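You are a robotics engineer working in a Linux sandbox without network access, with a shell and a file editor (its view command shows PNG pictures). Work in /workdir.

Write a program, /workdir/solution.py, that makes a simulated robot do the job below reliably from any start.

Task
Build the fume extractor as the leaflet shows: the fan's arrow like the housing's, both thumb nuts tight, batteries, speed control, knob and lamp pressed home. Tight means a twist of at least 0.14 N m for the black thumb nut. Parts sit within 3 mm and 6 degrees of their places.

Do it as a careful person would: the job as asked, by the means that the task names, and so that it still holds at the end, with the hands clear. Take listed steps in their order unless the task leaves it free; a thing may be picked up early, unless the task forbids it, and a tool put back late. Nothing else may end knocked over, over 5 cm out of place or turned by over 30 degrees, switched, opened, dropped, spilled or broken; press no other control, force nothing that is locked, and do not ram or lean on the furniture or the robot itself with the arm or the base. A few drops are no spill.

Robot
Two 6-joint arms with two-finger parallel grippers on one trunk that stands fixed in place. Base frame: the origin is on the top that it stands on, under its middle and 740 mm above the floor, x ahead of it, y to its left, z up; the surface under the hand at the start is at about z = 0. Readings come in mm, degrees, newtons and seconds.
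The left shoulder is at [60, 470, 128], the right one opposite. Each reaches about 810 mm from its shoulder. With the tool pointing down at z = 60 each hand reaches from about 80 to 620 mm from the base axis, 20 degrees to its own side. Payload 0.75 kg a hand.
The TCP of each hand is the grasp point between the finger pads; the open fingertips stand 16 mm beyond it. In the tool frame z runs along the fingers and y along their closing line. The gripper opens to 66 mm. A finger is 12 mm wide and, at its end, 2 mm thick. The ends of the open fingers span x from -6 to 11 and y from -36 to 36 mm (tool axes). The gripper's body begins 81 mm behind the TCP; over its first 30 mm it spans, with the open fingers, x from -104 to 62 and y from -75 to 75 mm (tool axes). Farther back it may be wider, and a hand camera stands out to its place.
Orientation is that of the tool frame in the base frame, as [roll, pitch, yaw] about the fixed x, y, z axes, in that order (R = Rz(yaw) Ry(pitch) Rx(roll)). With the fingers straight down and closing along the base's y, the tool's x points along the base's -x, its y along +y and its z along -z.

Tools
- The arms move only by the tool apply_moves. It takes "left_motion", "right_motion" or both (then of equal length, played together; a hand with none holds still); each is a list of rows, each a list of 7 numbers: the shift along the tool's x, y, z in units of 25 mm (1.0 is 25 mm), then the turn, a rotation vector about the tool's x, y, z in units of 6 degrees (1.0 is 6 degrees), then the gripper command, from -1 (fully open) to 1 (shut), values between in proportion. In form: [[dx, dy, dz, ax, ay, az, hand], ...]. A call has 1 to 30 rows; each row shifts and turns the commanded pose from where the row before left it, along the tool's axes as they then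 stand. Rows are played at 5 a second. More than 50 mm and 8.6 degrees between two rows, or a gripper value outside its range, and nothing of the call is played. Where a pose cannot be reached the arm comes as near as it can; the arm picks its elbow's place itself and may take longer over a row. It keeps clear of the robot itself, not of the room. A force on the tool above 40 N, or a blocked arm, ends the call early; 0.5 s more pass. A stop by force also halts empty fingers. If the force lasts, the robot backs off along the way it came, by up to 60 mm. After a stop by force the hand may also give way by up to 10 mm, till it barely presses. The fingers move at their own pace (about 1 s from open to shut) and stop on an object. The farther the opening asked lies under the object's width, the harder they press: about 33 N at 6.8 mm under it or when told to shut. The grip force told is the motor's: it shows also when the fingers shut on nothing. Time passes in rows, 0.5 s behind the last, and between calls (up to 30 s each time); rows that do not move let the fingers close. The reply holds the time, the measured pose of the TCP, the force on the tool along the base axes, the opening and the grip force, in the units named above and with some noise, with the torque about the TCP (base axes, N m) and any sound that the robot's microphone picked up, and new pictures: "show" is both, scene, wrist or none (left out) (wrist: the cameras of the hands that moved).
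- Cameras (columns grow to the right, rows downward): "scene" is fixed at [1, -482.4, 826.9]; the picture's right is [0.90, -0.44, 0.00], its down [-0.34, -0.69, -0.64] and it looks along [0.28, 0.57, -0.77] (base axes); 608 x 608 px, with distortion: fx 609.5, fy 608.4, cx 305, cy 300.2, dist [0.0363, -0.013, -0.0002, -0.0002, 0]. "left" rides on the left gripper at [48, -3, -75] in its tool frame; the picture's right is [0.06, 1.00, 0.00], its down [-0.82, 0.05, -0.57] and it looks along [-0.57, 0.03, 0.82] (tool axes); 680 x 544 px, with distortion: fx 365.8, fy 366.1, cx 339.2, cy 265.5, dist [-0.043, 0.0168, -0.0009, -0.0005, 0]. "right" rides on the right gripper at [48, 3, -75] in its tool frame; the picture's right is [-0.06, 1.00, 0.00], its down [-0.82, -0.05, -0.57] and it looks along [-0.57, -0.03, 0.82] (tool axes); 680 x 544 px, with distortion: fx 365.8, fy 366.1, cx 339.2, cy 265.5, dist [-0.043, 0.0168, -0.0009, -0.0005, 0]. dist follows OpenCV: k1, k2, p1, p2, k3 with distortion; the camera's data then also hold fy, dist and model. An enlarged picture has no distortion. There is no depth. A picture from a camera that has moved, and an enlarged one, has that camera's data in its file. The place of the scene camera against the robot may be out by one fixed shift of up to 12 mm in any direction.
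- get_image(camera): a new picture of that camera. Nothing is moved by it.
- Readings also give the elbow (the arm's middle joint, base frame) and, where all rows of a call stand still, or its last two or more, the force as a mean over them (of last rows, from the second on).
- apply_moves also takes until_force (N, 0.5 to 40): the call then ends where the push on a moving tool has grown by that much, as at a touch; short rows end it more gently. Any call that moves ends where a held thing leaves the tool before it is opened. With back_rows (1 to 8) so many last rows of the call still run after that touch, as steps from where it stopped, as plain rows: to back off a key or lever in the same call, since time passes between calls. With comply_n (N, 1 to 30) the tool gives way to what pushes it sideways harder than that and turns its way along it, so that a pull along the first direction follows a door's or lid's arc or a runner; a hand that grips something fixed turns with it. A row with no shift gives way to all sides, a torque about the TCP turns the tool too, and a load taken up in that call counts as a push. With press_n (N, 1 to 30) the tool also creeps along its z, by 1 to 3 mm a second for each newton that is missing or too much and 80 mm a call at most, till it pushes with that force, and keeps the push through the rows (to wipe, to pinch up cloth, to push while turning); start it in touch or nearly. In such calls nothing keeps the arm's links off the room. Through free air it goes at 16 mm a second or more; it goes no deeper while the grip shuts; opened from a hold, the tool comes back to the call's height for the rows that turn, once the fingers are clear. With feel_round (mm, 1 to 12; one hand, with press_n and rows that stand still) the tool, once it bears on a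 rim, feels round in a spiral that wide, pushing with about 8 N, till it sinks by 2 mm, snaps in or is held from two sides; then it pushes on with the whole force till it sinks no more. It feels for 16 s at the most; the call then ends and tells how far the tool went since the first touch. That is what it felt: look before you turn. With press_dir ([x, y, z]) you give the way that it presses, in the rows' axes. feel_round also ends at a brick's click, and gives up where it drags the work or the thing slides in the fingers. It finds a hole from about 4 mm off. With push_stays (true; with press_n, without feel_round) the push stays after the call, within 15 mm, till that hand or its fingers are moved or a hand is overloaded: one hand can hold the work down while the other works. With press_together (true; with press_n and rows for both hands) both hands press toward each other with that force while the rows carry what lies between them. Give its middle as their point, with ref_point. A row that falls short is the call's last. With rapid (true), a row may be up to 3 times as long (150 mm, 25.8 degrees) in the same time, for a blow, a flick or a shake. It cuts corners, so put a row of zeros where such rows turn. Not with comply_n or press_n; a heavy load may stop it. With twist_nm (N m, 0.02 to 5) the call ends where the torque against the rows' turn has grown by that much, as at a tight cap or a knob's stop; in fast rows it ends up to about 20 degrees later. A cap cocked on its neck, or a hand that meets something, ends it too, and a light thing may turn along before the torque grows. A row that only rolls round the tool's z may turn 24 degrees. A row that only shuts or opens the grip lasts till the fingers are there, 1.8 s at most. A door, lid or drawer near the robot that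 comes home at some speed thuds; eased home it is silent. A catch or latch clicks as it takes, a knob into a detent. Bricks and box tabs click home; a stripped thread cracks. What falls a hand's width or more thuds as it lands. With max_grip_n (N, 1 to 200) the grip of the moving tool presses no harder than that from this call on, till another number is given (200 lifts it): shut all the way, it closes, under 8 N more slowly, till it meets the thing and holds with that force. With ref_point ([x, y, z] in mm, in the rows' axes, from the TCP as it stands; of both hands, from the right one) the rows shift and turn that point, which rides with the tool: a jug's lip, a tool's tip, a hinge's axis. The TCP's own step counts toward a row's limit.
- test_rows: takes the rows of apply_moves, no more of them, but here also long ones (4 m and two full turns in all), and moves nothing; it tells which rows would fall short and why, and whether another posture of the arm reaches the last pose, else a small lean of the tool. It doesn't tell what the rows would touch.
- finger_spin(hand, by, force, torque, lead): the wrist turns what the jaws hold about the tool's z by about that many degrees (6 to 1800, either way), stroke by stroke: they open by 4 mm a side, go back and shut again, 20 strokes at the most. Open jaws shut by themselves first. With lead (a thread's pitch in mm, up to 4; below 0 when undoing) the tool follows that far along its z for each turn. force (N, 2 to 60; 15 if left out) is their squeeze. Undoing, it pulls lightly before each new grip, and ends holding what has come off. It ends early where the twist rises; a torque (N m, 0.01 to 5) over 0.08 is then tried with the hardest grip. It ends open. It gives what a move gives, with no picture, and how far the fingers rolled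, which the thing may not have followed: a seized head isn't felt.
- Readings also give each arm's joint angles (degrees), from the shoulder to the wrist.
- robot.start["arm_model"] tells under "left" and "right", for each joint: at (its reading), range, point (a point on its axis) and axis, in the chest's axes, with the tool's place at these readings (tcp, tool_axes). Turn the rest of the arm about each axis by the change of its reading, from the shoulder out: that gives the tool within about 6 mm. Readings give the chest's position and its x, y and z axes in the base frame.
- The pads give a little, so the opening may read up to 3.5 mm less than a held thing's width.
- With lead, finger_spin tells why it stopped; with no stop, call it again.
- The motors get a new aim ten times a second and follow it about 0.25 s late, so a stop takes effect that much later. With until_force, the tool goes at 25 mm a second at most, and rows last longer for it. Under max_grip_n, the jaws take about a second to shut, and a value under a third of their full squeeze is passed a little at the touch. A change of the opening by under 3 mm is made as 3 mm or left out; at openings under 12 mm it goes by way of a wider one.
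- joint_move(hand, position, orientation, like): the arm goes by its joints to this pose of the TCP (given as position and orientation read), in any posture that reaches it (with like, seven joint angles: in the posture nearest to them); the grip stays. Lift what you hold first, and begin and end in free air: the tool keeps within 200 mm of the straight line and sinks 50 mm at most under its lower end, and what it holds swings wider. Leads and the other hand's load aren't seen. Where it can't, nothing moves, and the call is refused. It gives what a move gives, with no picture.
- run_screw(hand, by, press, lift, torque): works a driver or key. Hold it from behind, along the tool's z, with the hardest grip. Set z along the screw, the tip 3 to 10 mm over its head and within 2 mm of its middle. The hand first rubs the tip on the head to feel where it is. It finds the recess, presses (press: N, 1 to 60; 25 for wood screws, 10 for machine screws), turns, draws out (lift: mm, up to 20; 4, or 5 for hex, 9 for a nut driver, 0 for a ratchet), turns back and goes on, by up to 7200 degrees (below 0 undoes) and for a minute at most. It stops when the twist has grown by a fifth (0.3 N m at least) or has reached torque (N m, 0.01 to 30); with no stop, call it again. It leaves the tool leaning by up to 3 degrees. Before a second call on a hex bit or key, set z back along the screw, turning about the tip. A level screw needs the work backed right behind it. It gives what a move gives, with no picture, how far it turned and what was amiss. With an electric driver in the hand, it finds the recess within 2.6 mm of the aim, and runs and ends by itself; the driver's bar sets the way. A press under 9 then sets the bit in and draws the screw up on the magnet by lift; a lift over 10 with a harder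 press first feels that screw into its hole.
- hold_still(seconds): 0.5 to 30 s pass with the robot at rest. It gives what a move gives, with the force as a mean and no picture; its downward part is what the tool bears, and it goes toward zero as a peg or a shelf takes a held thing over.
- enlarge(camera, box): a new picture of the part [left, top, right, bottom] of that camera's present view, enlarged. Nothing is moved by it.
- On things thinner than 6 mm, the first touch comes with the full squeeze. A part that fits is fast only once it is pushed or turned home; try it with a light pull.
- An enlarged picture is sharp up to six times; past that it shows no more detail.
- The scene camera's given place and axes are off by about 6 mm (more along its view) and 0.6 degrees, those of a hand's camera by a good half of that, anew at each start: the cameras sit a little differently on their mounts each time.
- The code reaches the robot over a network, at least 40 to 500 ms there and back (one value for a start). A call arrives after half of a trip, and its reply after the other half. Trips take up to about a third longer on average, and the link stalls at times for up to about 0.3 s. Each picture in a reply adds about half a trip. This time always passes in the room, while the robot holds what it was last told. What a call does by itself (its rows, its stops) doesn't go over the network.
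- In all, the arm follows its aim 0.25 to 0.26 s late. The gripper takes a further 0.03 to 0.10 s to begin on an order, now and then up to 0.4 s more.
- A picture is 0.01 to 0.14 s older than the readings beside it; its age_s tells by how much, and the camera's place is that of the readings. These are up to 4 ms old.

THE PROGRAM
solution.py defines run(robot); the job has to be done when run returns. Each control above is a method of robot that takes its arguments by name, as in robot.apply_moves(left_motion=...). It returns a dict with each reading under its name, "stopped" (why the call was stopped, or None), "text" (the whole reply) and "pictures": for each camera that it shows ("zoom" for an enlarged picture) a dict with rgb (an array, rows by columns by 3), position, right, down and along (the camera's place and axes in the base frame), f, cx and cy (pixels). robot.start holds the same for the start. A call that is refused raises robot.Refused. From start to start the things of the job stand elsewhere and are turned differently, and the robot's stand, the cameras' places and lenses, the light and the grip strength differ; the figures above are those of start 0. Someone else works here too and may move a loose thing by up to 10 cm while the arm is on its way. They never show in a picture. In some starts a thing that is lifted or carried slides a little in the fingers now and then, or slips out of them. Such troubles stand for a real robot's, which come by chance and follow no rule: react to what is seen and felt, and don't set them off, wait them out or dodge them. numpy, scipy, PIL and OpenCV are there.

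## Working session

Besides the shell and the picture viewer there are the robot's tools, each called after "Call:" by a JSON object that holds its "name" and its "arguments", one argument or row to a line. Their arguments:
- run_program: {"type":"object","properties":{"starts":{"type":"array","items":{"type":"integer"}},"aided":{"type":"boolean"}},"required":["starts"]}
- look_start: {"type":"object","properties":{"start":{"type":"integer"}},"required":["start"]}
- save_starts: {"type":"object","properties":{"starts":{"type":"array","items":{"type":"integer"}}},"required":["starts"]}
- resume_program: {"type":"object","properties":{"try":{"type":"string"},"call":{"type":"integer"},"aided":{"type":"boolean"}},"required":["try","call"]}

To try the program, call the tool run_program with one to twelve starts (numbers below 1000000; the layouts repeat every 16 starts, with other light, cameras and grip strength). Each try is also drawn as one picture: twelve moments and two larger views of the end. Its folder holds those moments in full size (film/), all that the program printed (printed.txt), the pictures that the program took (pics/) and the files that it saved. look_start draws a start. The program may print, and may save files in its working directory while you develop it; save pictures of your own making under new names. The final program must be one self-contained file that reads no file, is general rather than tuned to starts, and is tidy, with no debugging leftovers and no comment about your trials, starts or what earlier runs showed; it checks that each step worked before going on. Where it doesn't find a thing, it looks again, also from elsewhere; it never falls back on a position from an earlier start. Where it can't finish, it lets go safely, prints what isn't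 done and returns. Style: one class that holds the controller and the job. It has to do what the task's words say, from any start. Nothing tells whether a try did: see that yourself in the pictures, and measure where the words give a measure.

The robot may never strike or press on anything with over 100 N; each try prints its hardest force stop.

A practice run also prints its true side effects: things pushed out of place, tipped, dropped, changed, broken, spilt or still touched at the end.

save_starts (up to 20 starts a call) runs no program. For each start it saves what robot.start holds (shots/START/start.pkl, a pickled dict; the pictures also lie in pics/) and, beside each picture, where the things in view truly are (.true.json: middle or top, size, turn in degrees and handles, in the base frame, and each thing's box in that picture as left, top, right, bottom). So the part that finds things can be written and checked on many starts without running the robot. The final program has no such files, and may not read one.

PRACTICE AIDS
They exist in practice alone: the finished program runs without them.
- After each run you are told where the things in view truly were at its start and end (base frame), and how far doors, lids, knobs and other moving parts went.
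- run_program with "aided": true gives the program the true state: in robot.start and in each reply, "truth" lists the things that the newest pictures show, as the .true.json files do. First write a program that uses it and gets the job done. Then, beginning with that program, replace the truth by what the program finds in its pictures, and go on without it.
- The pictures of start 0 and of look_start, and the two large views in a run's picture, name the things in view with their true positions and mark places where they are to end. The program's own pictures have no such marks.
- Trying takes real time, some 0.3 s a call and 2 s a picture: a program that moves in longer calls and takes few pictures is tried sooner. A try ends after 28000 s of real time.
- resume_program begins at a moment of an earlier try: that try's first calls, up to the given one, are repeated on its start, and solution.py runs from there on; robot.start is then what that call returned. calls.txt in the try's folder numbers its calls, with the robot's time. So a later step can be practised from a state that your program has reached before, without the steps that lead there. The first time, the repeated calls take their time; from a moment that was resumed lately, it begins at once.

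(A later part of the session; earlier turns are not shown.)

```bash
cd /workdir && cat src/10_maths.py src/20_solids.py src/30_models.py
```

```text
"""Builds the fume extractor: finds the parts with the cameras, plans the grasps and fits part after part."""
import contextlib
import functools
import itertools
from types import SimpleNamespace as Record

import cv2
import numpy as np
from scipy import ndimage, optimize
from scipy.spatial import cKDTree
from scipy.spatial.transform import Rotation

# ---------------------------------------------------------------- poses (4 x 4 matrices, mm and degrees)

RAD = np.pi / 180
X, Y, Z = np.eye(3)


def unit(v):
    return v / np.maximum(np.linalg.norm(v, axis=-1, keepdims=True), 1e-12)


def turn(vector):
    return cv2.Rodrigues(np.asarray(vector, float) * RAD)[0]


def turn_vector(rotation):
    return Rotation.from_matrix(rotation[:3, :3]).as_rotvec() / RAD


def pose(place=(0, 0, 0), rotation=None):
    result = np.eye(4)
    result[:3, 3] = place
    if rotation is not None:
        result[:3, :3] = rotation
    return result


def turned(vector):
    return pose(rotation=turn(vector))


def inverse(a):
    return pose(-a[:3, :3].T @ a[:3, 3], a[:3, :3].T)


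def carry(a, points):
    return np.asarray(points, float) @ a[:3, :3].T + a[:3, 3]


def shifted(a, by):
    return pose(by) @ a


def nudged(a, step, pivot=None):
    """Pose a, turned by step[3:] about the pivot (its own origin if none) and shifted by step[:3]."""
    pivot = a[:3, 3] if pivot is None else pivot
    rotation = turn(step[3:])
    return pose(pivot - rotation @ pivot + step[:3], rotation) @ a


def difference(a, b, pivot=None):
    """The step that nudges b onto a."""
    pivot = b[:3, 3] if pivot is None else pivot
    change = a @ inverse(b)
    return np.r_[carry(change, pivot) - pivot, turn_vector(change)]


def angle_between(a, b):
    return np.arccos(np.clip(unit(a) @ unit(b), -1, 1)) / RAD


def swing(a, b):
    """The smallest rotation that takes direction a to direction b."""
    axis = np.cross(a, b)
    if np.linalg.norm(axis) < 1e-9:
        axis = np.cross(a, [0.36, 0.48, 0.8])
    return turn(unit(axis) * angle_between(a, b))


# ---------------------------------------------------------------- solids

TONES = {
    "board": (150, 185, 150), "table": (195, 190, 185), "housing": (72, 76, 84), "black": (28, 27, 26),
    "yellow": (225, 175, 20), "orange": (225, 110, 25), "red": (205, 45, 35), "blue": (45, 105, 185),
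    "white": (200, 195, 180), "green": (55, 185, 65), "steel": (185, 180, 172),
}
TONE = {name: index for index, name in enumerate(TONES)}
TONE_RGB = np.array(list(TONES.values()), float)


def rectangle(x0, x1, y0, y1, z):
    return np.array([[x0, y0, z], [x1, y0, z], [x1, y1, z], [x0, y1, z]], float)


def circle(radius, z, x=0.0, y=0.0, count=36):
    angles = np.arange(count) * 2 * np.pi / count
    return np.c_[x + radius * np.cos(angles), y + radius * np.sin(angles), np.full(count, float(z))]


def loft(rings, tone, traced=True):
    """A convex solid through a stack of rings. Rings of many corners make it round."""
    rings = np.array(rings, float)
    middle = rings.reshape(-1, 3).mean(0)
    onward = np.roll(rings, -1, axis=1)

    def outward(normals, points):
        return unit(normals) * np.where(((points - middle) * normals).sum(-1, keepdims=True) < 0, -1, 1)

    centres = (rings[:-1] + rings[1:] + onward[:-1] + onward[1:]) / 4
    sides = outward(np.cross(onward[1:] - rings[:-1], rings[1:] - onward[:-1]), centres)
    ends = rings[[0, -1]].mean(1)
    caps = outward(np.cross(rings[[0, -1]] - ends[:, None], onward[[0, -1]] - ends[:, None]).sum(1), ends)
    count = rings.shape[1]
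    smooth = count > 12
    faces = np.concatenate([np.broadcast_to(caps[0], (1, count, 3)), sides, np.broadcast_to(caps[1], (1, count, 3))])
    around = np.stack([rings, onward, faces[:-1], faces[1:]], 2).reshape(-1, 4, 3)
    along = np.stack([rings[:-1], rings[1:], np.roll(sides, 1, axis=1), sides], 2).reshape(-1, 4, 3)
    skip = 3 if smooth else 1
    normals = np.vstack([sides[:, ::skip].reshape(-1, 3), caps])
    offsets = (normals * np.vstack([centres[:, ::skip].reshape(-1, 3), ends])).sum(1)
    edges = np.concatenate([around, along]) if traced else np.zeros((0, 4, 3))
    return Record(planes=np.c_[normals, offsets], edges=edges, tone=TONE[tone], corners=rings.reshape(-1, 3),
                  smooth=(np.arange(len(edges)) >= len(around)) & smooth, mark=False)


def box(x0, x1, y0, y1, z0, z1, tone, traced=True):
    return loft([rectangle(x0, x1, y0, y1, z0), rectangle(x0, x1, y0, y1, z1)], tone, traced)


def block(levels, tone, x=0.0, y=0.0):
    """A solid through rectangles given as (half length, half width, height)."""
    return loft([rectangle(x - a, x + a, y - b, y + b, z) for a, b, z in levels], tone)


def lathe(levels, tone, x=0.0, y=0.0, traced=True):
    """A round solid through circles given as (radius, height)."""
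    return loft([circle(r, z, x, y) for r, z in levels], tone, traced)


def mark(outline, normal, tone):
    """A flat patch of another colour on a face: a print, a hole or an inlay."""
    outline = np.array(outline, float)
    piece = loft([outline, outline + 0.06 * np.asarray(normal)], tone)
    piece.edges = piece.edges[len(outline):2 * len(outline)]
    piece.smooth, piece.mark = piece.smooth[:len(outline)], True
    return piece


def moved(piece, a):
    normals = piece.planes[:, :3] @ a[:3, :3].T
    edges = piece.edges @ a[:3, :3].T
    edges[:, :2] += a[:3, 3]
    return Record(planes=np.c_[normals, piece.planes[:, 3] + normals @ a[:3, 3]], edges=edges, tone=piece.tone,
                  corners=carry(a, piece.corners), smooth=piece.smooth, mark=piece.mark)


def shape(pieces, spacing=2.0):
    """Joins pieces into one rigid shape, with points spaced along its edges."""
    edges = np.concatenate([p.edges for p in pieces])
    owner = np.concatenate([np.full(len(p.edges), i) for i, p in enumerate(pieces)])
    lengths = np.linalg.norm(edges[:, 1] - edges[:, 0], axis=1)
    smooth = np.concatenate([p.smooth for p in pieces])
    counts = np.maximum(1, np.round(lengths / np.maximum(spacing, lengths / 60))).astype(int)
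    which = np.repeat(np.arange(len(edges)), counts)
    share = np.concatenate([(np.arange(n) + 0.5) / n for n in counts] + [np.zeros(0)])
    start, end = edges[which, 0], edges[which, 1]
    corners = np.vstack([p.corners for p in pieces])
    marks = np.array([p.mark for p in pieces])
    return Record(
        pieces=pieces, edges=edges, which=which, share=share,
        points=start + (end - start) * share[:, None], tangents=unit(end - start), faces=edges[which, 2:],
        owner=owner[which], smooth=smooth[which], marks=marks, tones=np.array([p.tone for p in pieces]),
        weights=np.minimum(1, lengths / counts / spacing)[which],
        planes=np.vstack([p.planes for p in pieces]), starts=np.cumsum([0] + [len(p.planes) for p in pieces[:-1]]),
        corners=corners, low=corners.min(0), high=corners.max(0))


def ray_hits(form, origin, rays):
    """For each ray and piece, the multiple of the ray at which it enters the piece (infinite for a miss)."""
    normals = form.planes[:, :3].astype(np.float32)
    room = (form.planes[:, 3] - form.planes[:, :3] @ origin).astype(np.float32)
    rate = normals @ rays.T.astype(np.float32)
    rate[rate == 0] = 1e-9
    reach = room[:, None] / rate
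    enter = np.maximum.reduceat(np.where(rate < 0, reach, -np.inf), form.starts)
    leave = np.minimum.reduceat(np.where(rate > 0, reach, np.inf), form.starts)
    return np.where((enter < leave) & (enter > 0), enter, np.inf).T


def cast(bodies, origin, rays):
    """Follows rays through (shape, pose) bodies: the multiple of each ray at its hit, the tone and the body."""
    nearest = np.full(len(rays), np.inf)
    tones, found = np.full(len(rays), -1), np.full(len(rays), -1)
    square = (rays * rays).sum(1)
    for index, (form, where) in enumerate(bodies):
        middle = carry(where, (form.low + form.high) / 2) - origin
        radius = np.linalg.norm(form.high - form.low) / 2
        close = np.flatnonzero(middle @ middle - (rays @ middle) ** 2 / square < radius ** 2)
        if len(close):
            hits = ray_hits(form, carry(inverse(where), origin), rays[close] @ where[:3, :3])
            piece = hits.argmin(1)
            reach = hits[np.arange(len(close)), piece]
            better = reach < nearest[close]
            close = close[better]
            nearest[close], tones[close], found[close] = reach[better], form.tones[piece[better]], index
    return nearest, tones, found


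# ---------------------------------------------------------------- the things of the job
# The site frame has its origin on the table under the middle of the duct, and its y along the duct.
# A part's frame has its origin in the middle of its foot, and the site's axes once the part is fitted.

BOARD = Record(x0=-135.0, x1=144.0, y0=-380.0, y1=400.0, top=8.0)
FLOOR, WALL_TOP, LID_TOP, SHELF_TOP, STUD_TOP, STUD_X, SHELF_X = 14.0, 94.0, 114.0, 18.0, 126.0, 44.5, -78.0
SLOTS = [(55, 4), (38, 8), (19, 16), (-1, 12), (-28, 25), (-55, 4)]
HOLDERS = [(-55, 152, 25), (-55, 210, 12), (-55, 262, 16), (-55, 310, 8), (-55, 355, 4), (60, 355, 4)]
HOLDER_FLOOR, LEAFLET_X = 12.0, 205.0
PAD, TIP = np.array([4.0, 0.0, 11.0]), np.array([4.5, 0.0, 15.5])


def arrow(length, where):
    """A yellow arrow that points along -y, printed on the xy plane of the given pose."""
    shaft = rectangle(-0.115, 0.115, -0.07, 0.5, 0)
    head = np.array([[-0.29, -0.07, 0], [0.29, -0.07, 0], [0, -0.5, 0]])
    return [mark(carry(where, outline * length), where[:3, 2], "yellow") for outline in (shaft, head)]


def pocket(y, half_x, half_y, top):
    walls = []
    for side, (near, half) in enumerate([(half_x, half_y), (half_y, half_x)] * 2):
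        rings = [rectangle(near + lead, near + 3.3, -half - 3.3, half + 3.3, z)
                 for lead, z in ((0, SHELF_TOP), (0, top - 1.5), (3, top))]
        walls.append(moved(loft(rings, "housing"), pose((SHELF_X, y, 0), turn(Z * 90 * side))))
    return walls


def bench_pieces():
    """The work board with its holders and with the stops that the housing sits between."""
    top = BOARD.top
    return [box(BOARD.x0, BOARD.x1, BOARD.y0, BOARD.y1, 0, top, "board"),
            mark(rectangle(-128.6, -115.5, -348.7, -276.3, top), Z, "yellow"),
            box(-114, -105.3, -35, 35, top, 15, "black"), box(51.5, 60.1, -35, 35, top, 15, "black"),
            lathe([(9, top), (9, 20)], "black", -23, -280),
            *[box(-10, 40, side * 62.1, side * 71, top, 15, "black") for side in (-1, 1)],
            *[box(x - 44.4, x + 44.4, y - t / 2 - 4.3, y + t / 2 + 4.3, top, 25.4, "black") for x, y, t in HOLDERS],
            *[box(25.5, 74.5, y - 15.5, y + 15.5, top, 19.4, "black") for y in (-155, -220)]]


def housing_pieces():
    pieces = [box(-40.6, 40.6, -62, 62, BOARD.top, FLOOR, "housing"),
              box(-105, -51, -88, 88, BOARD.top, SHELF_TOP, "housing"),
              lathe([(8, SHELF_TOP), (8, 30)], "steel", SHELF_X, -70), mark(circle(2.9, 30, SHELF_X, -70), Z, "black"),
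              *pocket(72, 19.3, 10.3, 39.7), *pocket(30, 19.3, 10.3, 39.7), *pocket(-22, 13.3, 15.3, 27.7),
              *arrow(47.5, pose((-51, -0.5, 69.5), turn(-90 * Y)))]
    ends = [62] + [y + side * (t / 2 + 0.3) for y, t in SLOTS for side in (1, -1)] + [-62]
    for side in (-1, 1):
        pieces += [box(side * 40.6, side * 51, -62, 62, BOARD.top, WALL_TOP, "housing"),
                   lathe([(2.5, WALL_TOP), (2.5, STUD_TOP - 1), (1.5, STUD_TOP)], "steel", side * STUD_X)]
        pieces += [loft([rectangle(side * 35.5, side * 40.6, low + lead, high - lead, z)
                         for lead, z in ((0, FLOOR), (0, WALL_TOP - 2), (1.5, WALL_TOP))], "housing")
                   for high, low in zip(ends[::2], ends[1::2])]
        x = SHELF_X + 8 * side
        pieces += [mark(rectangle(x - 2.1, x + 2.1, y - 3.2, y + 3.2, SHELF_TOP), Z, "yellow") for y in (72, 30)]
    return pieces


def site_shape(housing):
    return shape(BENCH.pieces + [moved(piece, housing) for piece in HOUSING.pieces])


BENCH, HOUSING = shape(bench_pieces()), shape(housing_pieces())
TABLE = shape([box(-900, 900, -900, 900, -20, 0, "table", False)])


def finger_section(z, opening):
    """A finger's extent along the tool's x and y at a height z of the tool frame."""
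    levels = [-60, -50, -36, 15.5]
    return (np.interp(z, levels, [-29, -29, -22, -1]), np.interp(z, levels, [29, 29, 19, 10]),
            opening / 2 + np.interp(z, [-60, 15.5], [6, -0.5]), opening / 2 + np.interp(z, levels, [28, 26, 23, 1.5]))


def finger_shape(opening):
    """What the fingers hide from the hand's camera."""
    def ring(z, side):
        x0, x1, y0, y1 = finger_section(z, opening)
        return rectangle(x0 - 1, x1 + 1, side * (y0 - 1.2), side * (y1 + 1), z + 0.7)
    return shape([loft([ring(a, side), ring(b, side)], "black", False)
                  for side in (-1, 1) for a, b in ((-75, -50), (-50, -36), (-36, 15.5))])


@functools.lru_cache(64)
def gripper_points(opening):
    """Points on the gripper in the tool frame, each with the class of the margin that it needs."""
    def grid(x0, x1, y0, y1, z, spacing):
        xs, ys = (np.linspace(a, b, 2 + int(abs(b - a) / spacing)) for a, b in ((x0, x1), (y0, y1)))
        return [(x, y, z) for x in xs for y in ys if x in (x0, x1) or y in (y0, y1) or spacing > 10]
    tips, fingers, body = [], [], []
    for group, heights, spacing in ((tips, (15.5, 11, 6, 0), 4), (fingers, (-8, -16, -25, -36, -48, -60), 9)):
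        for z, side in itertools.product(heights, (-1, 1)):
            x0, x1, y0, y1 = finger_section(z, opening)
            group += grid(x0, x1, side * y0, side * y1, z, spacing)
    for x0, x1, half, heights, spacing in (
            (-21, 21, 77, (-75,), 11), (-21, 21, 77, (-89, -103), 22), (-20, 20, 30, (-60,), 22),
            (30, 62, 10, (-72, -95), 11), (-107, -30, 23, (-92, -135), 22),
            (-37, 25, 37, (-135, -170, -205, -235), 22)):
        for z in heights:
            body += grid(x0, x1, -half, half, z, spacing)
    return np.array(tips + fingers + body), np.repeat([0, 1, 2], [len(tips), len(fingers), len(body)])


def spins(step, axis=Z):
    return [turned(axis * angle) for angle in range(0, 360, step)]


def pinch(point, axis, width, cost=0.0, pad=PAD):
    """All grasps of a part's point with the fingers closing along an axis: the tool's pose, width and cost."""
    tools = [pose(point, swing(Y, side * axis) @ turn(Y * angle)) @ pose(-pad)
             for side in (1, -1) for angle in np.arange(0, 360, 7.5)]
    return [(tool, width, cost) for tool in tools]


def touches(point):
    """Poses of the tool with the fingertips down on a point, upright or leaning."""
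    return np.array([pose(point) @ spin @ turned((180 + lean) * Y) @ pose(-TIP)
                     for spin in spins(15) for lean in (0, 9, -9, 18, -18, 27, -27)])


def make_kind(name, pieces, tone, grasps, twins, entry, stands, lies=(), leans=(), lookalikes=None):
    """A sort of part. Twins are turns that leave it as it was, and lookalikes those that do so but for its
    marks. It may be set down as in stands, and be found so or as in lies and leans. Entry is the height over
    its seat at which it first meets its guides."""
    form = shape(pieces, 1.5)
    middle = (form.low + form.high) / 2
    tools, widths, costs = (np.array(column) for column in zip(*grasps))
    free = np.zeros(len(tools), bool)
    for width in set(widths):
        points = np.einsum("gij,pj->gpi", tools[widths == width, :3, :3], gripper_points(width + 2)[0])
        points = (points + tools[widths == width, None, :3, 3]).astype(np.float32)
        free[widths == width] = np.all([((points @ p.planes[:, :3].T - p.planes[:, 3]).max(-1) > 0).all(-1)
                                        for p in pieces if not p.mark], 0)
    free &= np.einsum("gci,gi->gc", form.corners - tools[:, None, :3, 3], tools[:, :3, 2]).min(1) > -28
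    rests, lookalikes = [turned(rest) for rest in (*stands, *lies, *leans)], np.array(lookalikes or twins)
    layouts = np.array([spin @ rest for rest in rests for spin in spins(15)])
    likeness = np.einsum("aij,tjk,bik->abt", layouts[:, :3, :3], lookalikes[:, :3, :3], layouts[:, :3, :3]).max(-1)
    return Record(name=name, form=form, middle=middle, tone=tone, tools=tools[free], widths=widths[free],
                  costs=costs[free],
                  twins=np.array(twins), lookalikes=lookalikes, round=len(twins) > 4, entry=entry,
                  rests=rests, stands=len(stands), flat_rests=len(stands) + len(lies),
                  lies=layouts[~np.tril(likeness > 2.99, -1).any(1)], radius=np.linalg.norm(form.high - middle),
                  size=np.clip(np.median(form.high - form.low), 18, 50))


def plate(name, thickness, tone, medium=None):
    half, tab = thickness / 2, min(thickness, 8)
    pieces = [box(-40, 40, -half, half, 0, 80, tone), box(-11, 11, -tab / 2, tab / 2, 80, 94, tone)]
    if medium:
        face = rectangle(-34, 34, 6, 74, 0)[:, [0, 2, 1]]
        pieces += [mark(face + side * half * Y, side * Y, medium) for side in (-1, 1)]
    grasps = pinch((0, 0, 87.5), Y, tab, 15) + pinch((0, 0, 87), X, 22) + [
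        grasp for side in (-1, 1) for corner in (1.0, 8.0)
        for grasp in pinch((0, side * (tab / 2 - 0.8), 86), X, 22, 25 - thickness, np.array([corner, 0, 14]))]
    return make_kind(name, pieces, tone, grasps, spins(180), WALL_TOP - FLOOR, stands=[90 * X], lies=[0 * X, 90 * Y])


def fan_kind():
    pieces = [box(-40, 40, -12.5, 12.5, 0, 80, "black"), *arrow(20, pose((0, 0, 80)))]
    for side, radius, tone in ((1, 37.3, "black"), (-1, 37.3, "black"), (1, 15, "black"), (-1, 12, "yellow")):
        centre = [0, side * (12.5 + 0.05 * (radius < 20)), 40]
        pieces.append(mark(circle(radius, 0)[:, [0, 2, 1]] + centre, side * Y, tone))
    quarters = [pose(40 * Z) @ spin @ pose(-40 * Z) for spin in spins(90, Y)]
    grasps = [grasp for quarter in quarters for place in ((0, 0, 70), (25, 0, 65))
              for grasp in pinch(carry(quarter, place), Y, 25, place[0] / 3)]
    return make_kind("fan", pieces, "black", grasps, spins(360), WALL_TOP - FLOOR,
                     stands=[0 * Y, 90 * Y, -90 * Y], lies=[180 * Y, 90 * X, -90 * X],
                     lookalikes=[quarter @ flip for quarter in quarters for flip in spins(180)])


FAN = fan_kind()
FLEECE = plate("fleece filter", 8, "white")
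PLEATED = plate("pleated filter", 16, "blue", "black")
CARBON = plate("carbon filter", 12, "red", "black")
GRILLE = plate("grille", 4, "steel")
LID = make_kind(
    "lid", [box(-51, 51, -62, 62, 0, 20, "orange"), block([(6.8, 38.8, 34), (6.8, 38.8, 42), (5, 37, 44)], "black"),
            *[box(-6.6, 6.6, side * 27.6, side * 36.5, 20, 34, "black") for side in (-1, 1)],
            *[mark(circle(2.9, 20, side * STUD_X), Z, "black") for side in (-1, 1)]],
    "orange", pinch((0, 0, 38.5), X, 14), spins(180), STUD_TOP - WALL_TOP, stands=[0 * X])
NUT = make_kind(
    "thumb nut", [lathe([(6, 0), (6, 3.2)], "black"), lathe([(10.7, 3.2), (10.7, 12)], "black"),
                  mark(circle(2.8, 12), Z, "black"), mark(circle(2.8, 0), -Z, "black")],
    "black", pinch((0, 0, 7.6), Y, 21.4, pad=np.array([4.0, 0, 12.5])) + pinch((0, 0, 6), Z, 12, 5),
    spins(15), STUD_TOP - LID_TOP, stands=[0 * X, 90 * Y], lies=[180 * Y], leans=[22 * Y, 45 * Y, 150 * Y])
BATTERY = make_kind(
    "battery", [block([(18, 9, 0), (19, 10, 1), (19, 10, 62.3)], "yellow"), box(-19, 19, -10, 10, 62.3, 70, "black")],
    "yellow", pinch((0, 0, 59), Y, 20) + [
        grasp for z, cost in ((48, 0), (22, 0), (35, 3), (61, 5), (9, 5)) for y in (0, 7, -7)
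        for grasp in pinch((0, y, z), X, 38, cost + abs(y))],
    spins(180), 39.7 - SHELF_TOP, stands=[0 * X, 90 * X], lies=[90 * Y, 180 * X])
CONTROL = make_kind(
    "speed control", [block([(12, 14, 0), (13, 15, 1), (13, 15, 26)], "white"),
                      lathe([(4.8, 26), (4.8, 29.7)], "steel"), lathe([(3, 29.7), (3, 40.3), (2.3, 41)], "steel")],
    "white", [grasp for axis, across, width in ((Y, X, 30), (X, Y, 26)) for aside in (0, 7, -7)
              for grasp in pinch(19 * Z + aside * across, axis, width, abs(aside))] + [
        grasp for angle in (0, 45, 90, 135) for grasp in pinch(37.8 * Z, turn(angle * Z) @ X, 6, 4)
        if grasp[0][2, 2] < -0.92],
    spins(180), 27.7 - SHELF_TOP, stands=[0 * X, 90 * Y, 90 * X])
LAMP = make_kind(
    "lamp", [lathe([(1.9, 0), (2.5, 0.6), (2.5, 12)], "steel"), lathe([(6.2, 12), (7.1, 13), (7.1, 38)], "black"),
             lathe([(8.3, 38), (9, 38.7), (9, 51.5), (6.4, 54)], "green")],
    "green", pinch((0, 0, 27), Y, 14.2) + pinch((0, 0, 45), Y, 18), spins(15), 30 - SHELF_TOP,
    stands=[86 * Y], lies=[180 * Y])
KNOB = make_kind(
    "knob", [lathe([(9.7, 0), (9.7, 15), (9, 16)], "red"), mark(circle(8.9, 16), Z, "white")],
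    "red", pinch((0, 0, 9), Y, 19.5), spins(15), 11.0, stands=[0 * X, 90 * Y], lies=[180 * Y])

PUSH_FITS = [BATTERY, CONTROL, LAMP, KNOB]
STEPS = [(FAN, (0, -28, FLOOR)), (FLEECE, (0, 38, FLOOR)), (PLEATED, (0, 19, FLOOR)), (CARBON, (0, -1, FLOOR)),
         (GRILLE, (0, 55, FLOOR)), (GRILLE, (0, -55, FLOOR)), (LID, (0, 0, WALL_TOP)),
         (NUT, (STUD_X, 0, LID_TOP)), (NUT, (-STUD_X, 0, LID_TOP)),
         (BATTERY, (SHELF_X, 30, SHELF_TOP)), (BATTERY, (SHELF_X, 72, SHELF_TOP)),
         (CONTROL, (SHELF_X, -22, SHELF_TOP)), (LAMP, (SHELF_X, -70, SHELF_TOP)), (KNOB, (SHELF_X, -22, 48))]
```

```bash
cd /workdir && cat src/40_vision.py src/45_finding.py
```

```text
# ---------------------------------------------------------------- pictures and edge fitting

def make_view(picture):
    """A picture with its lens; at is the camera's pose as the robot gives it."""
    axes = np.c_[picture["right"], picture["down"], picture["along"]]
    u, _, v = np.linalg.svd(axes)
    rgb = np.asarray(picture["rgb"])
    return Record(rgb=rgb, smooth=cv2.GaussianBlur(rgb.astype(np.float32), (0, 0), 0.7),
                  at=pose(picture["position"], u @ v), size=np.array(rgb.shape[1::-1]),
                  focal=np.array([picture["f"], picture.get("fy", picture["f"])], float),
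                  centre=np.array([picture["cx"], picture["cy"]], float),
                  lens=np.array(picture.get("dist", np.zeros(5)), float), blockers=[],
                  slopes=None, masks=None, ground=None)


def distort(view, flat):
    k1, k2, p1, p2, k3 = view.lens
    x, y = flat[..., 0], flat[..., 1]
    r2 = np.minimum(x * x + y * y, 2.0)
    scale = 1 + r2 * (k1 + r2 * (k2 + r2 * k3))
    return np.stack([x * scale + 2 * p1 * x * y + p2 * (r2 + 2 * x * x),
                     y * scale + p1 * (r2 + 2 * y * y) + 2 * p2 * x * y], -1)


def project(view, points):
    local = (np.asarray(points, float) - view.at[:3, 3]) @ view.at[:3, :3]
    return distort(view, local[..., :2] / np.maximum(local[..., 2:], 1e-3)) * view.focal + view.centre


def rays_through(view, pixels):
    wanted = (np.asarray(pixels, float) - view.centre) / view.focal
    flat = wanted.copy()
    for _ in range(5):
        flat += wanted - distort(view, flat)
    return np.concatenate([flat, np.ones(flat.shape[:-1] + (1,))], -1) @ view.at[:3, :3].T


def in_picture(view, pixels, margin=0.0):
    return ((pixels >= margin) & (pixels <= view.size - 1 - margin)).all(-1)


def colours_at(view, pixels):
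    grid = pixels.astype(np.float32).reshape(len(pixels), -1, 2)
    found = cv2.remap(view.smooth, grid, None, cv2.INTER_LINEAR, borderMode=cv2.BORDER_REPLICATE)
    return found.reshape(pixels.shape[:-1] + (3,))


def trace(view, form, where, others=(), limit=900):
    """The edge points of a shape that a view should show, with the change of colour across each."""
    eye = view.at[:3, 3]
    local_eye = carry(inverse(where), eye)
    facing = np.einsum("nkj,nj->nk", form.faces, unit(local_eye - form.points))
    front = facing > 0
    rim = front[:, 0] != front[:, 1]
    printed = form.marks[form.owner]
    crease = front.all(1) & ~form.smooth & ((form.faces[:, 0] * form.faces[:, 1]).sum(1) < 0.9)
    chosen = np.flatnonzero(np.where(printed, facing[:, 1] > 0.15, rim | crease))
    pixels = project(view, carry(where, form.points[chosen]))
    chosen = chosen[in_picture(view, pixels, 4)]
    chosen = chosen[::1 + len(chosen) // (2 * limit)]
    points, tangents = carry(where, form.points[chosen]), form.tangents[chosen] @ where[:3, :3].T
    pixels = project(view, points)
    along = project(view, points + 0.1 * tangents) - pixels
    depth = (points - eye) @ view.at[:3, 2]
    length = np.linalg.norm(along, axis=1) * 10 * depth / view.focal[0]
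    normals = unit(along)[:, ::-1] * [1, -1]
    bodies = [(form, where), *others]
    sides = np.stack([pixels - 0.8 * normals, pixels + 0.8 * normals])
    reach, tones, found = (a.reshape(2, -1) for a in cast(bodies, eye, rays_through(view, sides).reshape(-1, 3)))
    gap = reach - depth
    slack = 1.0 + 4 * depth / view.focal[0]
    own = (found == 0) & (np.abs(gap) < 3 * slack)
    seen = (gap.min(0) > -3 * slack) & own.any(0) & (length > 0.25) & ((gap > -0.3 * slack) | own).all(0)
    differ = tones[0] != tones[1]
    seen &= differ | (np.abs(gap).max(0) > 4 * slack) | (crease[chosen] & own.all(0))
    if view.blockers:
        wide = np.stack([pixels - 3 * normals, pixels + 3 * normals])
        blocked = cast(view.blockers, eye, rays_through(view, wide).reshape(-1, 3))[0].reshape(2, -1)
        seen &= (blocked > depth).all(0)
    known = differ & (tones >= 0).all(0)
    change = np.where(known[:, None], TONE_RGB[tones[1]] - TONE_RGB[tones[0]], 0)
    strength = np.linalg.norm(change, axis=1)
    weights = form.weights[chosen] * np.minimum(length, 1) * np.where(differ, 1.0, 0.6)
    return Record(index=chosen[seen], local=form.points[chosen][seen], normals=normals[seen], pixels=pixels[seen],
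                  change=(unit(change) * (strength > 70)[:, None])[seen], weights=weights[seen],
                  plain=(~differ)[seen], tones=tones.T[seen], own=own.T[seen])


def edge_profiles(view, edges, reach):
    """How strongly the picture shows the expected edge at half-pixel steps across each edge point."""
    steps = np.arange(-reach - 0.5, reach + 0.75, 0.5)
    line = edges.pixels[:, None] + steps[None, :, None] * edges.normals[:, None]
    aside = edges.normals[:, None, ::-1] * [1, -1]
    colours = (colours_at(view, line) + colours_at(view, line + aside) + colours_at(view, line - aside)) / 3
    slope = (colours[:, 2:] - colours[:, :-2]) * (90 / (colours[:, 1:-1].mean(-1, keepdims=True) + 40)) ** 0.25
    signed = np.einsum("nsc,nc->ns", slope, edges.change)
    size = np.linalg.norm(slope, axis=-1)
    return steps[1:-1], np.where(edges.change.any(1)[:, None], np.where(signed > 0.3 * size, size, 0), size)


def edge_peaks(steps, profiles):
    """The local maxima of the profiles: their places to a fraction of a pixel, and their heights."""
    left, middle, right = profiles[:, :-2], profiles[:, 1:-1], profiles[:, 2:]
    peak = (middle >= left) & (middle > right) & (middle > 2.5)
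    places = steps[1:-1] + 0.25 * (left - right) / np.minimum(left - 2 * middle + right, -1e-6) * peak
    return places, np.where(peak, middle, 0)


def edge_jacobian(view, points, normals, pivot):
    """How far a nudge about the pivot moves each point across its edge, in pixels."""
    local = (points - view.at[:3, 3]) @ view.at[:3, :3]
    across = normals * view.focal / local[:, 2:]
    push = np.c_[across, -(across * local[:, :2]).sum(1) / local[:, 2]] @ view.at[:3, :3].T
    return np.c_[push, np.cross(points - pivot, push) * RAD]


def fit(views, form, where, spread, others=(), prior=None, pivot=None, reaches=(6, 3), limit=900):
    """Refines a shape's pose till its edges lie on those of the views. Spread holds it to the prior pose."""
    prior = where if prior is None else prior
    pivot = carry(where, (form.low + form.high) / 2) if pivot is None else pivot
    spread = np.asarray(spread, float)
    hold = np.diag(spread ** -2) if spread.ndim == 1 else spread
    result = Record(pose=where, score=0.0, count=0.0, information=np.zeros((6, 6)), pivot=pivot, matches=[])
    for reach in reaches:
        traces = []
        for view in views:
            edges = trace(view, form, where, others, limit)
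            if len(edges.index):
                traces.append((view, edges, *edge_peaks(*edge_profiles(view, edges, reach + 1))))
        if not traces:
            return result
        for width in np.geomspace(0.6 * reach, max(0.2 * reach, 0.6), 5):
            information, pull, hits, count, matches = np.zeros((6, 6)), np.zeros(6), 0.0, 0.0, []
            for view, edges, places, heights in traces:
                points = carry(where, edges.local)
                now = ((project(view, points) - edges.pixels) * edges.normals).sum(1)
                off = places - now[:, None]
                value = heights / (heights + 12) * np.exp(-0.5 * (off / (1.5 * width)) ** 2)
                rows, best = np.arange(len(now)), value.argmax(1)
                miss, height = off[rows, best], heights[rows, best]
                sure = height / (height + np.where(edges.plain, 3, 8))
                weight = edges.weights * sure / (1 + (miss / width) ** 2) ** 2
                jacobian = edge_jacobian(view, points, edges.normals, pivot)
                information += jacobian.T @ (jacobian * weight[:, None])
                pull += jacobian.T @ (weight * miss)
                hits += edges.weights @ (np.minimum(1, 1.5 * sure) * np.exp(-0.5 * miss ** 2))
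                count += edges.weights.sum()
                matches.append(Record(view=view, edges=edges, miss=miss, weight=weight, now=now))
            step = np.linalg.solve(information + hold, pull - hold @ difference(where, prior, pivot))
            where = nudged(where, step, pivot)
        result = Record(pose=where, score=hits / count, count=count, information=information, pivot=pivot,
                        matches=matches)
    return result


def slope_maps(view):
    """For eight directions, how clearly an edge across that direction passes near each pixel."""
    if view.slopes is None:
        dx, dy = (cv2.Sobel(view.smooth, cv2.CV_32F, *order, scale=0.125) for order in ((1, 0), (0, 1)))
        xx, xy, yy = (cv2.GaussianBlur((a * b).sum(-1), (0, 0), 0.8) for a, b in ((dx, dx), (dx, dy), (dy, dy)))
        size = np.sqrt(xx + yy)
        clear = np.clip(size / (size + 6) - 0.2, 0, None) / (xx + yy + 1e-3)
        view.slopes = np.stack([
            cv2.GaussianBlur(cv2.dilate(clear * np.maximum((xx - yy) * np.cos(a) + 2 * xy * np.sin(a), 0)
                                        .astype(np.float32), np.ones((3, 3))), (0, 0), 1.0)
            for a in np.arange(8) * np.pi / 4]).astype(np.float16)
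    return view.slopes.astype(np.float32)


def directions(normals):
    return np.round(np.arctan2(normals[:, 1], normals[:, 0]) * 8 / np.pi).astype(int) % 8


def slid(maps, layers, pixels, weights, reach):
    """For every shift within reach, the weighted sum that some pixels collect from maps padded by that reach."""
    total = np.zeros((2 * reach + 1, 2 * reach + 1), np.float32)
    pixels = np.round(pixels).astype(int).clip(0, np.array(maps.shape[:0:-1]) - 2 * reach - 1)
    for layer, (u, v), weight in zip(layers.tolist(), pixels.tolist(), weights.tolist()):
        total += weight * maps[layer, v:v + 2 * reach + 1, u:u + 2 * reach + 1]
    return total


def sweep(view, form, where, others, reach, rolls=(0,), scales=(1,), keep=3):
    """Slides a shape's outline over the picture; returns the poses at which it matches best."""
    edges = trace(view, form, where, others, 300)
    if len(edges.index) < 8:
        return []
    maps = np.pad(slope_maps(view), ((0, 0), (reach, reach), (reach, reach)), constant_values=0.15)
    middle = edges.pixels.mean(0)
    found = []
    for roll, scale in itertools.product(rolls, scales):
        spin = turn([0, 0, roll])[:2, :2]
        total = slid(maps, directions(edges.normals @ spin.T), (edges.pixels - middle) @ spin.T * scale + middle,
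                     edges.weights, reach)
        for v, u in np.argwhere(total == ndimage.maximum_filter(total, 9)):
            found.append((total[v, u], roll, scale, np.array([u, v]) - reach))
    found.sort(key=lambda item: -item[0])
    eye, poses, taken = view.at[:3, 3], [], []
    ray = unit(rays_through(view, middle))
    distance = np.linalg.norm(carry(where, edges.local).mean(0) - eye)
    for _, roll, scale, shift in found:
        if all(np.abs(shift - other).max() > 4 for other in taken):
            taken.append(shift)
            rotation = swing(ray, unit(rays_through(view, middle + shift))) @ turn(ray * roll)
            poses.append(pose(eye - rotation @ eye, rotation) @ shifted(where, ray * distance * (1 / scale - 1)))
            if len(poses) == keep:
                break
    return poses


def seek_site(view, site, others, pivot):
    """Fits the site to a view whose camera may be well off its pose."""
    def best_of(starts):
        return max((fit([view], site, start, [10, 10, 10, 2, 2, 2], others, pivot=pivot, reaches=(8, 5, 3), limit=500)
                    for start in starts), key=lambda result: result.score)

    best = best_of([np.eye(4), *sweep(view, site, np.eye(4), others, 70, (-5, -2.5, 0, 2.5, 5), (0.96, 1, 1.04))])
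    for tilt in (2.0, 4.0, 2.0):
        if best.score < 0.68 and best.matches:
            focus = carry(best.pose, np.median(best.matches[0].edges.local, axis=0))
            best = best_of([best.pose] + [nudged(best.pose, np.r_[0, 0, 0, tilt * spin[:3, 0]], focus)
                                          for spin in spins(60)])
    return best


# ---------------------------------------------------------------- finding things in pictures

SEARCH_GRID = np.stack(np.meshgrid(np.arange(-330.0, 196, 5), np.arange(-470.0, 471, 5)), -1)


def tone_masks(view):
    """For each tone, the pixels that could show it."""
    if view.masks is None:
        hue, colour, value = cv2.split(cv2.cvtColor(view.smooth / 255, cv2.COLOR_RGB2HSV))
        value = value / max(np.percentile(value, 80), 0.45)

        def hues(low, high, least, darkest=0.2):
            return ((hue - low) % 360 < (high - low) % 360) & (colour > least) & (value > darkest)
        board = hues(75, 175, 0.12, 0.36) & (colour < 0.5)
        pale = (colour < 0.36) & (value > 0.42) & ~board
        grey = (colour < 0.5) | (value < 0.22)
        masks = dict(board=board, table=pale, white=pale, steel=pale | (value > 0.25) & ~board,
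                     housing=grey & (value < 0.75), black=grey & (value < 0.5) & ~board, yellow=hues(36, 62, 0.55),
                     orange=hues(13, 36, 0.6), red=hues(340, 22, 0.55, 0.15), blue=hues(195, 235, 0.42),
                     green=hues(95, 150, 0.5))
        view.masks = np.stack([masks[name] for name in TONES])
    return view.masks


def hull(pixels):
    return cv2.convexHull(np.clip(pixels, -2e3, 3e3).astype(np.float32))[:, 0]


def grown(mask, by):
    return cv2.dilate(mask.astype(np.uint8), np.ones((2 * by + 1,) * 2, np.uint8)) > 0


def explained(view, bodies):
    """The pixels that show the fingers, the leaflet, the bare ground or a known body."""
    masks = tone_masks(view)
    if view.ground is None:
        grid = np.stack(np.meshgrid(*(np.arange(0, n, 4) + 1.5 for n in view.size)), -1)
        eye, rays = view.at[:3, 3], rays_through(view, grid)
        x, y, _ = np.moveaxis(eye + rays * (BOARD.top / 2 - eye[2]) / np.minimum(rays[..., 2:], -1e-3), -1, 0)
        hidden = np.isfinite(cast(view.blockers, eye, rays.reshape(-1, 3))[0]).reshape(x.shape) | (x > LEAFLET_X)
        hidden, board, table = (cv2.resize(grown(mask, 1).astype(np.uint8), tuple(view.size)) > 0
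                                for mask in (hidden, inside_board(x, y) > -3, inside_board(x, y) < 3))
        pale = masks[TONE["table"]] & table & ~hidden
        cream = np.log(view.smooth + 10) @ np.array([2.0, 0.5, -1.5], np.float32)
        usual = cv2.blur(cream * pale, (91, 91)) / (cv2.blur(pale.astype(np.float32), (91, 91)) + 1e-4)
        view.ground = hidden | board & masks[TONE["board"]] | pale & (cv2.blur(cream, (3, 3)) < usual + 0.14)
    cover = np.zeros(masks.shape, np.uint8)
    for form, where in bodies:
        for piece in form.pieces:
            corners = carry(where, piece.corners)
            if piece.tone > TONE["table"] and ((corners - view.at[:3, 3]) @ view.at[:3, 2]).min() > 5:
                outline = np.round(hull(project(view, corners))).astype(np.int32)
                cv2.fillConvexPoly(cover[piece.tone], outline, 1)
                cv2.polylines(cover[piece.tone], [outline], True, 1, 5)
    return view.ground | (cover & masks).any(0)


def inside_board(x, y):
    return np.minimum(np.minimum(x - BOARD.x0, BOARD.x1 - x), np.minimum(y - BOARD.y0, BOARD.y1 - y))


def ground_level(place):
    return BOARD.top * (inside_board(place[..., 0], place[..., 1]) > 0)


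def set_down(kind, lie, place, level=None):
    """The pose of a part that is turned as given, has its middle over a place and touches the ground."""
    rotation = lie[:3, :3]
    level = ground_level(np.asarray(place)) if level is None else level
    x, y, _ = np.r_[place[:2], 0] - rotation @ kind.middle
    return pose((x, y, level - (kind.form.corners @ rotation[2]).min()), rotation)


def unhidden(view, places, bodies, margin):
    """Which of the places a view has in its picture with nothing in front of them."""
    rays = places - view.at[:3, 3]
    seen = (rays @ view.at[:3, 2] > 25) & in_picture(view, project(view, places), margin)
    seen[seen] = cast([*view.blockers, *bodies], view.at[:3, 3], rays[seen])[0] > 0.98
    return seen


def filled(sums, pixels, half):
    """The share of set pixels in squares around some pixels, from a mask's integral picture."""
    (u0, v0), (u1, v1) = (np.round(pixels + side * half[:, None]).clip(0, np.array(sums.shape[::-1]) - 1).astype(int).T
                          for side in (-1, 1))
    return (sums[v1, u1] - sums[v0, u1] - sums[v1, u0] + sums[v0, u0]) / np.maximum((u1 - u0) * (v1 - v0), 1)


def likely_places(views, kind, others, floor):
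    """Places at which the views agree that something new of a kind's tone lies, each with its share of the votes.
    Floor gives the height at which it would lie for each point of the search grid, or NaN where it can't be."""
    places = np.dstack([SEARCH_GRID, floor + kind.size / 2]).reshape(-1, 3)
    votes, voters = np.zeros(len(places)), np.full(len(places), 0.25)
    for view in views:
        novel = tone_masks(view)[TONE[kind.tone]] & view.novel
        sums = cv2.integral(cv2.morphologyEx(novel.astype(np.uint8), cv2.MORPH_OPEN, np.ones((2, 2), np.uint8)))
        seen = unhidden(view, places, others, 3)
        rays = places[seen] - view.at[:3, 3]
        pixels, scale = project(view, places[seen]), view.focal[0] / (rays @ view.at[:3, 2])
        inner, outer = (filled(sums, pixels, half * scale) for half in (0.55 * kind.size, 1.3 * kind.radius + 6))
        excess = np.maximum(inner - 1.5 * outer, 0)
        weights = np.minimum(1, (300 / np.linalg.norm(rays, axis=1)) ** 3)
        votes[seen] += weights * excess / (excess + 0.08)
        voters[seen] += weights
    share = cv2.GaussianBlur((votes / voters).reshape(floor.shape), (0, 0), kind.size / 20)
    peaks = np.flatnonzero((share == ndimage.maximum_filter(share, 1 + 2 * int(kind.size / 7))) & (share > 0.12)
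                           & np.isfinite(floor))
    return sorted(zip(places[peaks], share.ravel()[peaks]), key=lambda item: -item[1])


def guesses(view, kind, place, level, keep):
    """The resting poses near a place in which a part would best explain a view."""
    eye = view.at[:3, 3]
    reach = int((8 + 0.6 * kind.radius) * view.focal[0] / np.linalg.norm(place - eye))
    gains = np.where(tone_masks(view), view.novel, -1.0).astype(np.float32)
    border = ((0, 0), (reach, reach), (reach, reach))
    gains, slopes = np.pad(gains, border), np.pad(slope_maps(view) - 0.2, border)
    ranked = []
    for lie in kind.lies:
        where = set_down(kind, lie, place, level)
        pixels = project(view, carry(where, kind.form.corners))
        grid = np.stack(np.meshgrid(*np.linspace(pixels.min(0), pixels.max(0), 14).T), -1).reshape(-1, 2)
        tones = cast([(kind.form, where)], eye, rays_through(view, grid))[1]
        hit = (tones >= 0) & in_picture(view, grid)
        edges = trace(view, kind.form, where, (), 60)
        cell = np.ptp(pixels, axis=0).prod() / 13 ** 2
        total = (slid(gains, tones[hit], grid[hit], np.full(hit.sum(), np.sqrt(cell / max(hit.sum(), 1))), reach)
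                 + slid(slopes, directions(edges.normals), edges.pixels,
                        edges.weights * np.sqrt(cell * hit.sum()) * 2 / max(edges.weights.sum(), 1e-6), reach))
        middle = carry(where, kind.middle)
        ray = rays_through(view, project(view, middle) + np.unravel_index(total.argmax(), total.shape)[::-1] - reach)
        ranked.append((total.max(), shifted(where, eye + ray * (middle[2] - eye[2]) / ray[2] - middle)))
    chosen = []
    for _, where in sorted(ranked, key=lambda item: -item[0]):
        if len(chosen) < keep and not any(alike(kind, where, other, 25) for other in chosen):
            chosen.append(where)
    return chosen


def nearest_twin(kind, where, other, twins=None):
    """Of the poses that put a part's body where it is, the one that is turned most like another."""
    options = where @ (kind.twins if twins is None else twins)
    return options[(options[:, :3, :3] * other[:3, :3]).sum((1, 2)).argmax()]


def alike(kind, a, b, degrees):
    return np.linalg.norm(difference(nearest_twin(kind, a, b, kind.lookalikes), b)[3:]) < degrees


def agreement(view, form, where, others):
    """How well a view's colours agree with a shape at a pose, and the share of the shape that is in sight."""
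    corners = carry(where, form.corners)
    if ((corners - view.at[:3, 3]) @ view.at[:3, 2]).min() < 5:
        return 0.0, 0.0
    pixels = project(view, corners)
    grid = np.stack(np.meshgrid(*np.linspace(pixels.min(0), pixels.max(0), 56).T), -1).reshape(-1, 2)
    rays = rays_through(view, grid)
    reach, tones, _ = cast([(form, where)], view.at[:3, 3], rays)
    hit = np.isfinite(reach)
    seen = hit & in_picture(view, grid)
    seen[seen] = cast([*others, *view.blockers], view.at[:3, 3], rays[seen])[0] > reach[seen] - 2
    if not seen.any():
        return 0.0, 0.0
    u, v = np.round(grid[seen]).astype(int).T
    counts = np.bincount(tones[seen], minlength=len(TONES))
    hits = np.bincount(tones[seen], tone_masks(view)[tones[seen], v, u], len(TONES))
    return (hits / np.sqrt(np.maximum(counts, 1))).sum() / np.sqrt(counts).sum(), seen.sum() / hit.sum()


def judged(views, kind, where, others, spread, reaches=(6, 3)):
    """A part's pose fitted to views, with two figures from 0 to 1 for how well they bear it out: quality for a
    part that is sought, and belief, which allows for shade and reflections, for one that is expected there."""
    result = fit(views, kind.form, where, spread, others, reaches=reaches, limit=250)
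    colours, shares = np.array([agreement(view, kind.form, result.pose, others) for view in views]).T
    colour, outline = colours @ shares / max(shares.sum(), 1e-6), result.score * min(1.0, 2.5 * shares.max())
    result.quality, result.belief = outline * colour ** 2, outline * min(1.0, 0.25 + 1.25 * colour)
    return result


def levelled(kind, where):
    """The pose of a part that lies about so, if it lies flat on the board or the table."""
    up = where[2, :3]
    ups = np.array([rest[2, :3] @ twin[:3, :3] for rest in kind.rests[:kind.flat_rests] for twin in kind.twins])
    best = ups[(ups @ up).argmax()]
    if kind.round:
        best = np.r_[unit(up[:2] + 1e-9) * np.linalg.norm(best[:2]), best[2]]
    return set_down(kind, pose(rotation=swing(where[:3, :3] @ best, Z) @ where[:3, :3]), carry(where, kind.middle))


def locate(views, kind, where, others, reaches=(6, 3)):
    """Fits a loose part: flat on the ground, unless the views clearly say otherwise."""
    free = judged(views, kind, where, others, [5, 5, 2.5, 8, 8, 10], reaches)
    flat = judged(views, kind, levelled(kind, free.pose), others, [3, 3, 0.05, 0.05, 0.05, 5], reaches[-2:])
    corners = carry(flat.pose, kind.form.corners)
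    on_rim = abs(inside_board(corners[:, 0], corners[:, 1]).clip(-6, 6).mean()) < 5.9
    return flat if flat.quality > free.quality - (0.03 if on_rim else 0.2) else free


def views_of(views, kind, place, others, count):
    """The views that show a part at a place best: from nearby, and with little in front of it."""
    around = place + np.vstack([circle(0.7 * kind.radius, 0.3 * kind.size, count=8), [0, 0, 0.3 * kind.size]])
    worth = np.array([unhidden(view, around, others, 3).mean() ** 3 / np.linalg.norm(place - view.at[:3, 3])
                      for view in views])
    return [views[i] for i in np.argsort(-worth)[:count] if worth[i] > 0.15 * worth.max()]


def search(views, kind, others, floor, count=1):
    """The best places at which the views show parts of a kind that are not among the known bodies."""
    found = []

    def weigh(where):
        near = views_of(views, kind, carry(where, kind.middle), others, 3)
        return locate(near, kind, where, others, (5 + kind.radius / 8, 5, 3)) if near else Record(quality=0.0)

    for view in views:
        view.novel = ~explained(view, others)
    for place, share in likely_places(views, kind, others, floor)[:count + 4]:
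        if sum(result.quality > 0.45 for result in found) >= count:
            break
        tries = [weigh(where) for view in views_of(views, kind, place, others, 2)
                 for where in guesses(view, kind, place, place[2] - kind.size / 2, 2)]
        for result in sorted((result for result in tries if result.quality > 0.1), key=lambda r: -r.quality)[:1]:
            middle = carry(result.pose, kind.middle)
            strayed = np.linalg.norm((middle - place)[:2]) > kind.radius + 5
            result.quality *= min(1.0, share / 0.4) * (0.6 if strayed else 1.0) * (middle[0] < LEAFLET_X)
            found.append(result)
        found.sort(key=lambda result: -result.quality)
        middles = [carry(result.pose, kind.middle) for result in found]
        found = [result for i, result in enumerate(found)
                 if all(np.linalg.norm(middles[i] - middle) > 0.7 * kind.size for middle in middles[:i])]
    return found


def arrow_turn(views, kind, where, others):
    """Of the poses that put a part's body where it is, the one whose yellow marks the views show, and by how
    many square mm of yellow it beats the next."""
    options = where @ kind.lookalikes
    scores = np.zeros(len(options))
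    for view in views:
        pixels = project(view, carry(where, kind.form.corners))
        low, high = pixels.min(0).clip(0, view.size - 1), pixels.max(0).clip(0, view.size - 1)
        grid = np.stack(np.meshgrid(*np.linspace(low, high, 110).T), -1).reshape(-1, 2)
        rays = rays_through(view, grid)
        reach = cast([(kind.form, where)], view.at[:3, 3], rays)[0]
        seen = reach < cast([*others, *view.blockers], view.at[:3, 3], rays)[0]
        u, v = np.round(grid[seen]).astype(int).T
        areas = np.prod((high - low) / 110 / view.focal) * reach[seen] ** 2
        worth = np.where(tone_masks(view)[TONE["yellow"], v, u], 1.0, -0.7) * areas
        scores += [worth @ (cast([(kind.form, o)], view.at[:3, 3], rays[seen])[1] == TONE["yellow"]) for o in options]
    return options[scores.argmax()], scores.max() - np.sort(scores)[-2]


def rough_site(view):
    """The site's pose in the base frame, from where the scene picture shows the green board."""
    cell = 5.0
    xs, ys = np.arange(-300, 1000, cell), np.arange(-800, 800, cell)
    pixels = project(view, np.stack([*np.meshgrid(xs, ys), np.full((len(ys), len(xs)), BOARD.top)], -1))
    u, v = np.moveaxis(np.round(pixels).clip(0, view.size - 1).astype(int), -1, 0)
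    masks = tone_masks(view)
    seen = (1.0 * masks[TONE["board"], v, u] - masks[TONE["table"], v, u]) * in_picture(view, pixels)
    span = np.arange(-460, 461, cell)
    grid = np.stack(np.meshgrid(span, span), -1)
    best = (-np.inf, None)
    for yaw in np.arange(-45, 46, 1.5):
        x, y = np.moveaxis(grid @ turn(yaw * Z)[:2, :2], -1, 0)
        pattern = np.where(inside_board(x, y) > 0, 1.0, -1.0 * (inside_board(x, y) > -40))
        match = cv2.matchTemplate(seen.astype(np.float32), pattern.astype(np.float32), cv2.TM_CCORR)
        _, value, _, (column, row) = cv2.minMaxLoc(match)
        if value > best[0]:
            best = (value, pose((xs[column] + 460, ys[row] + 460, 0), turn(yaw * Z)))
    return best[1]
```

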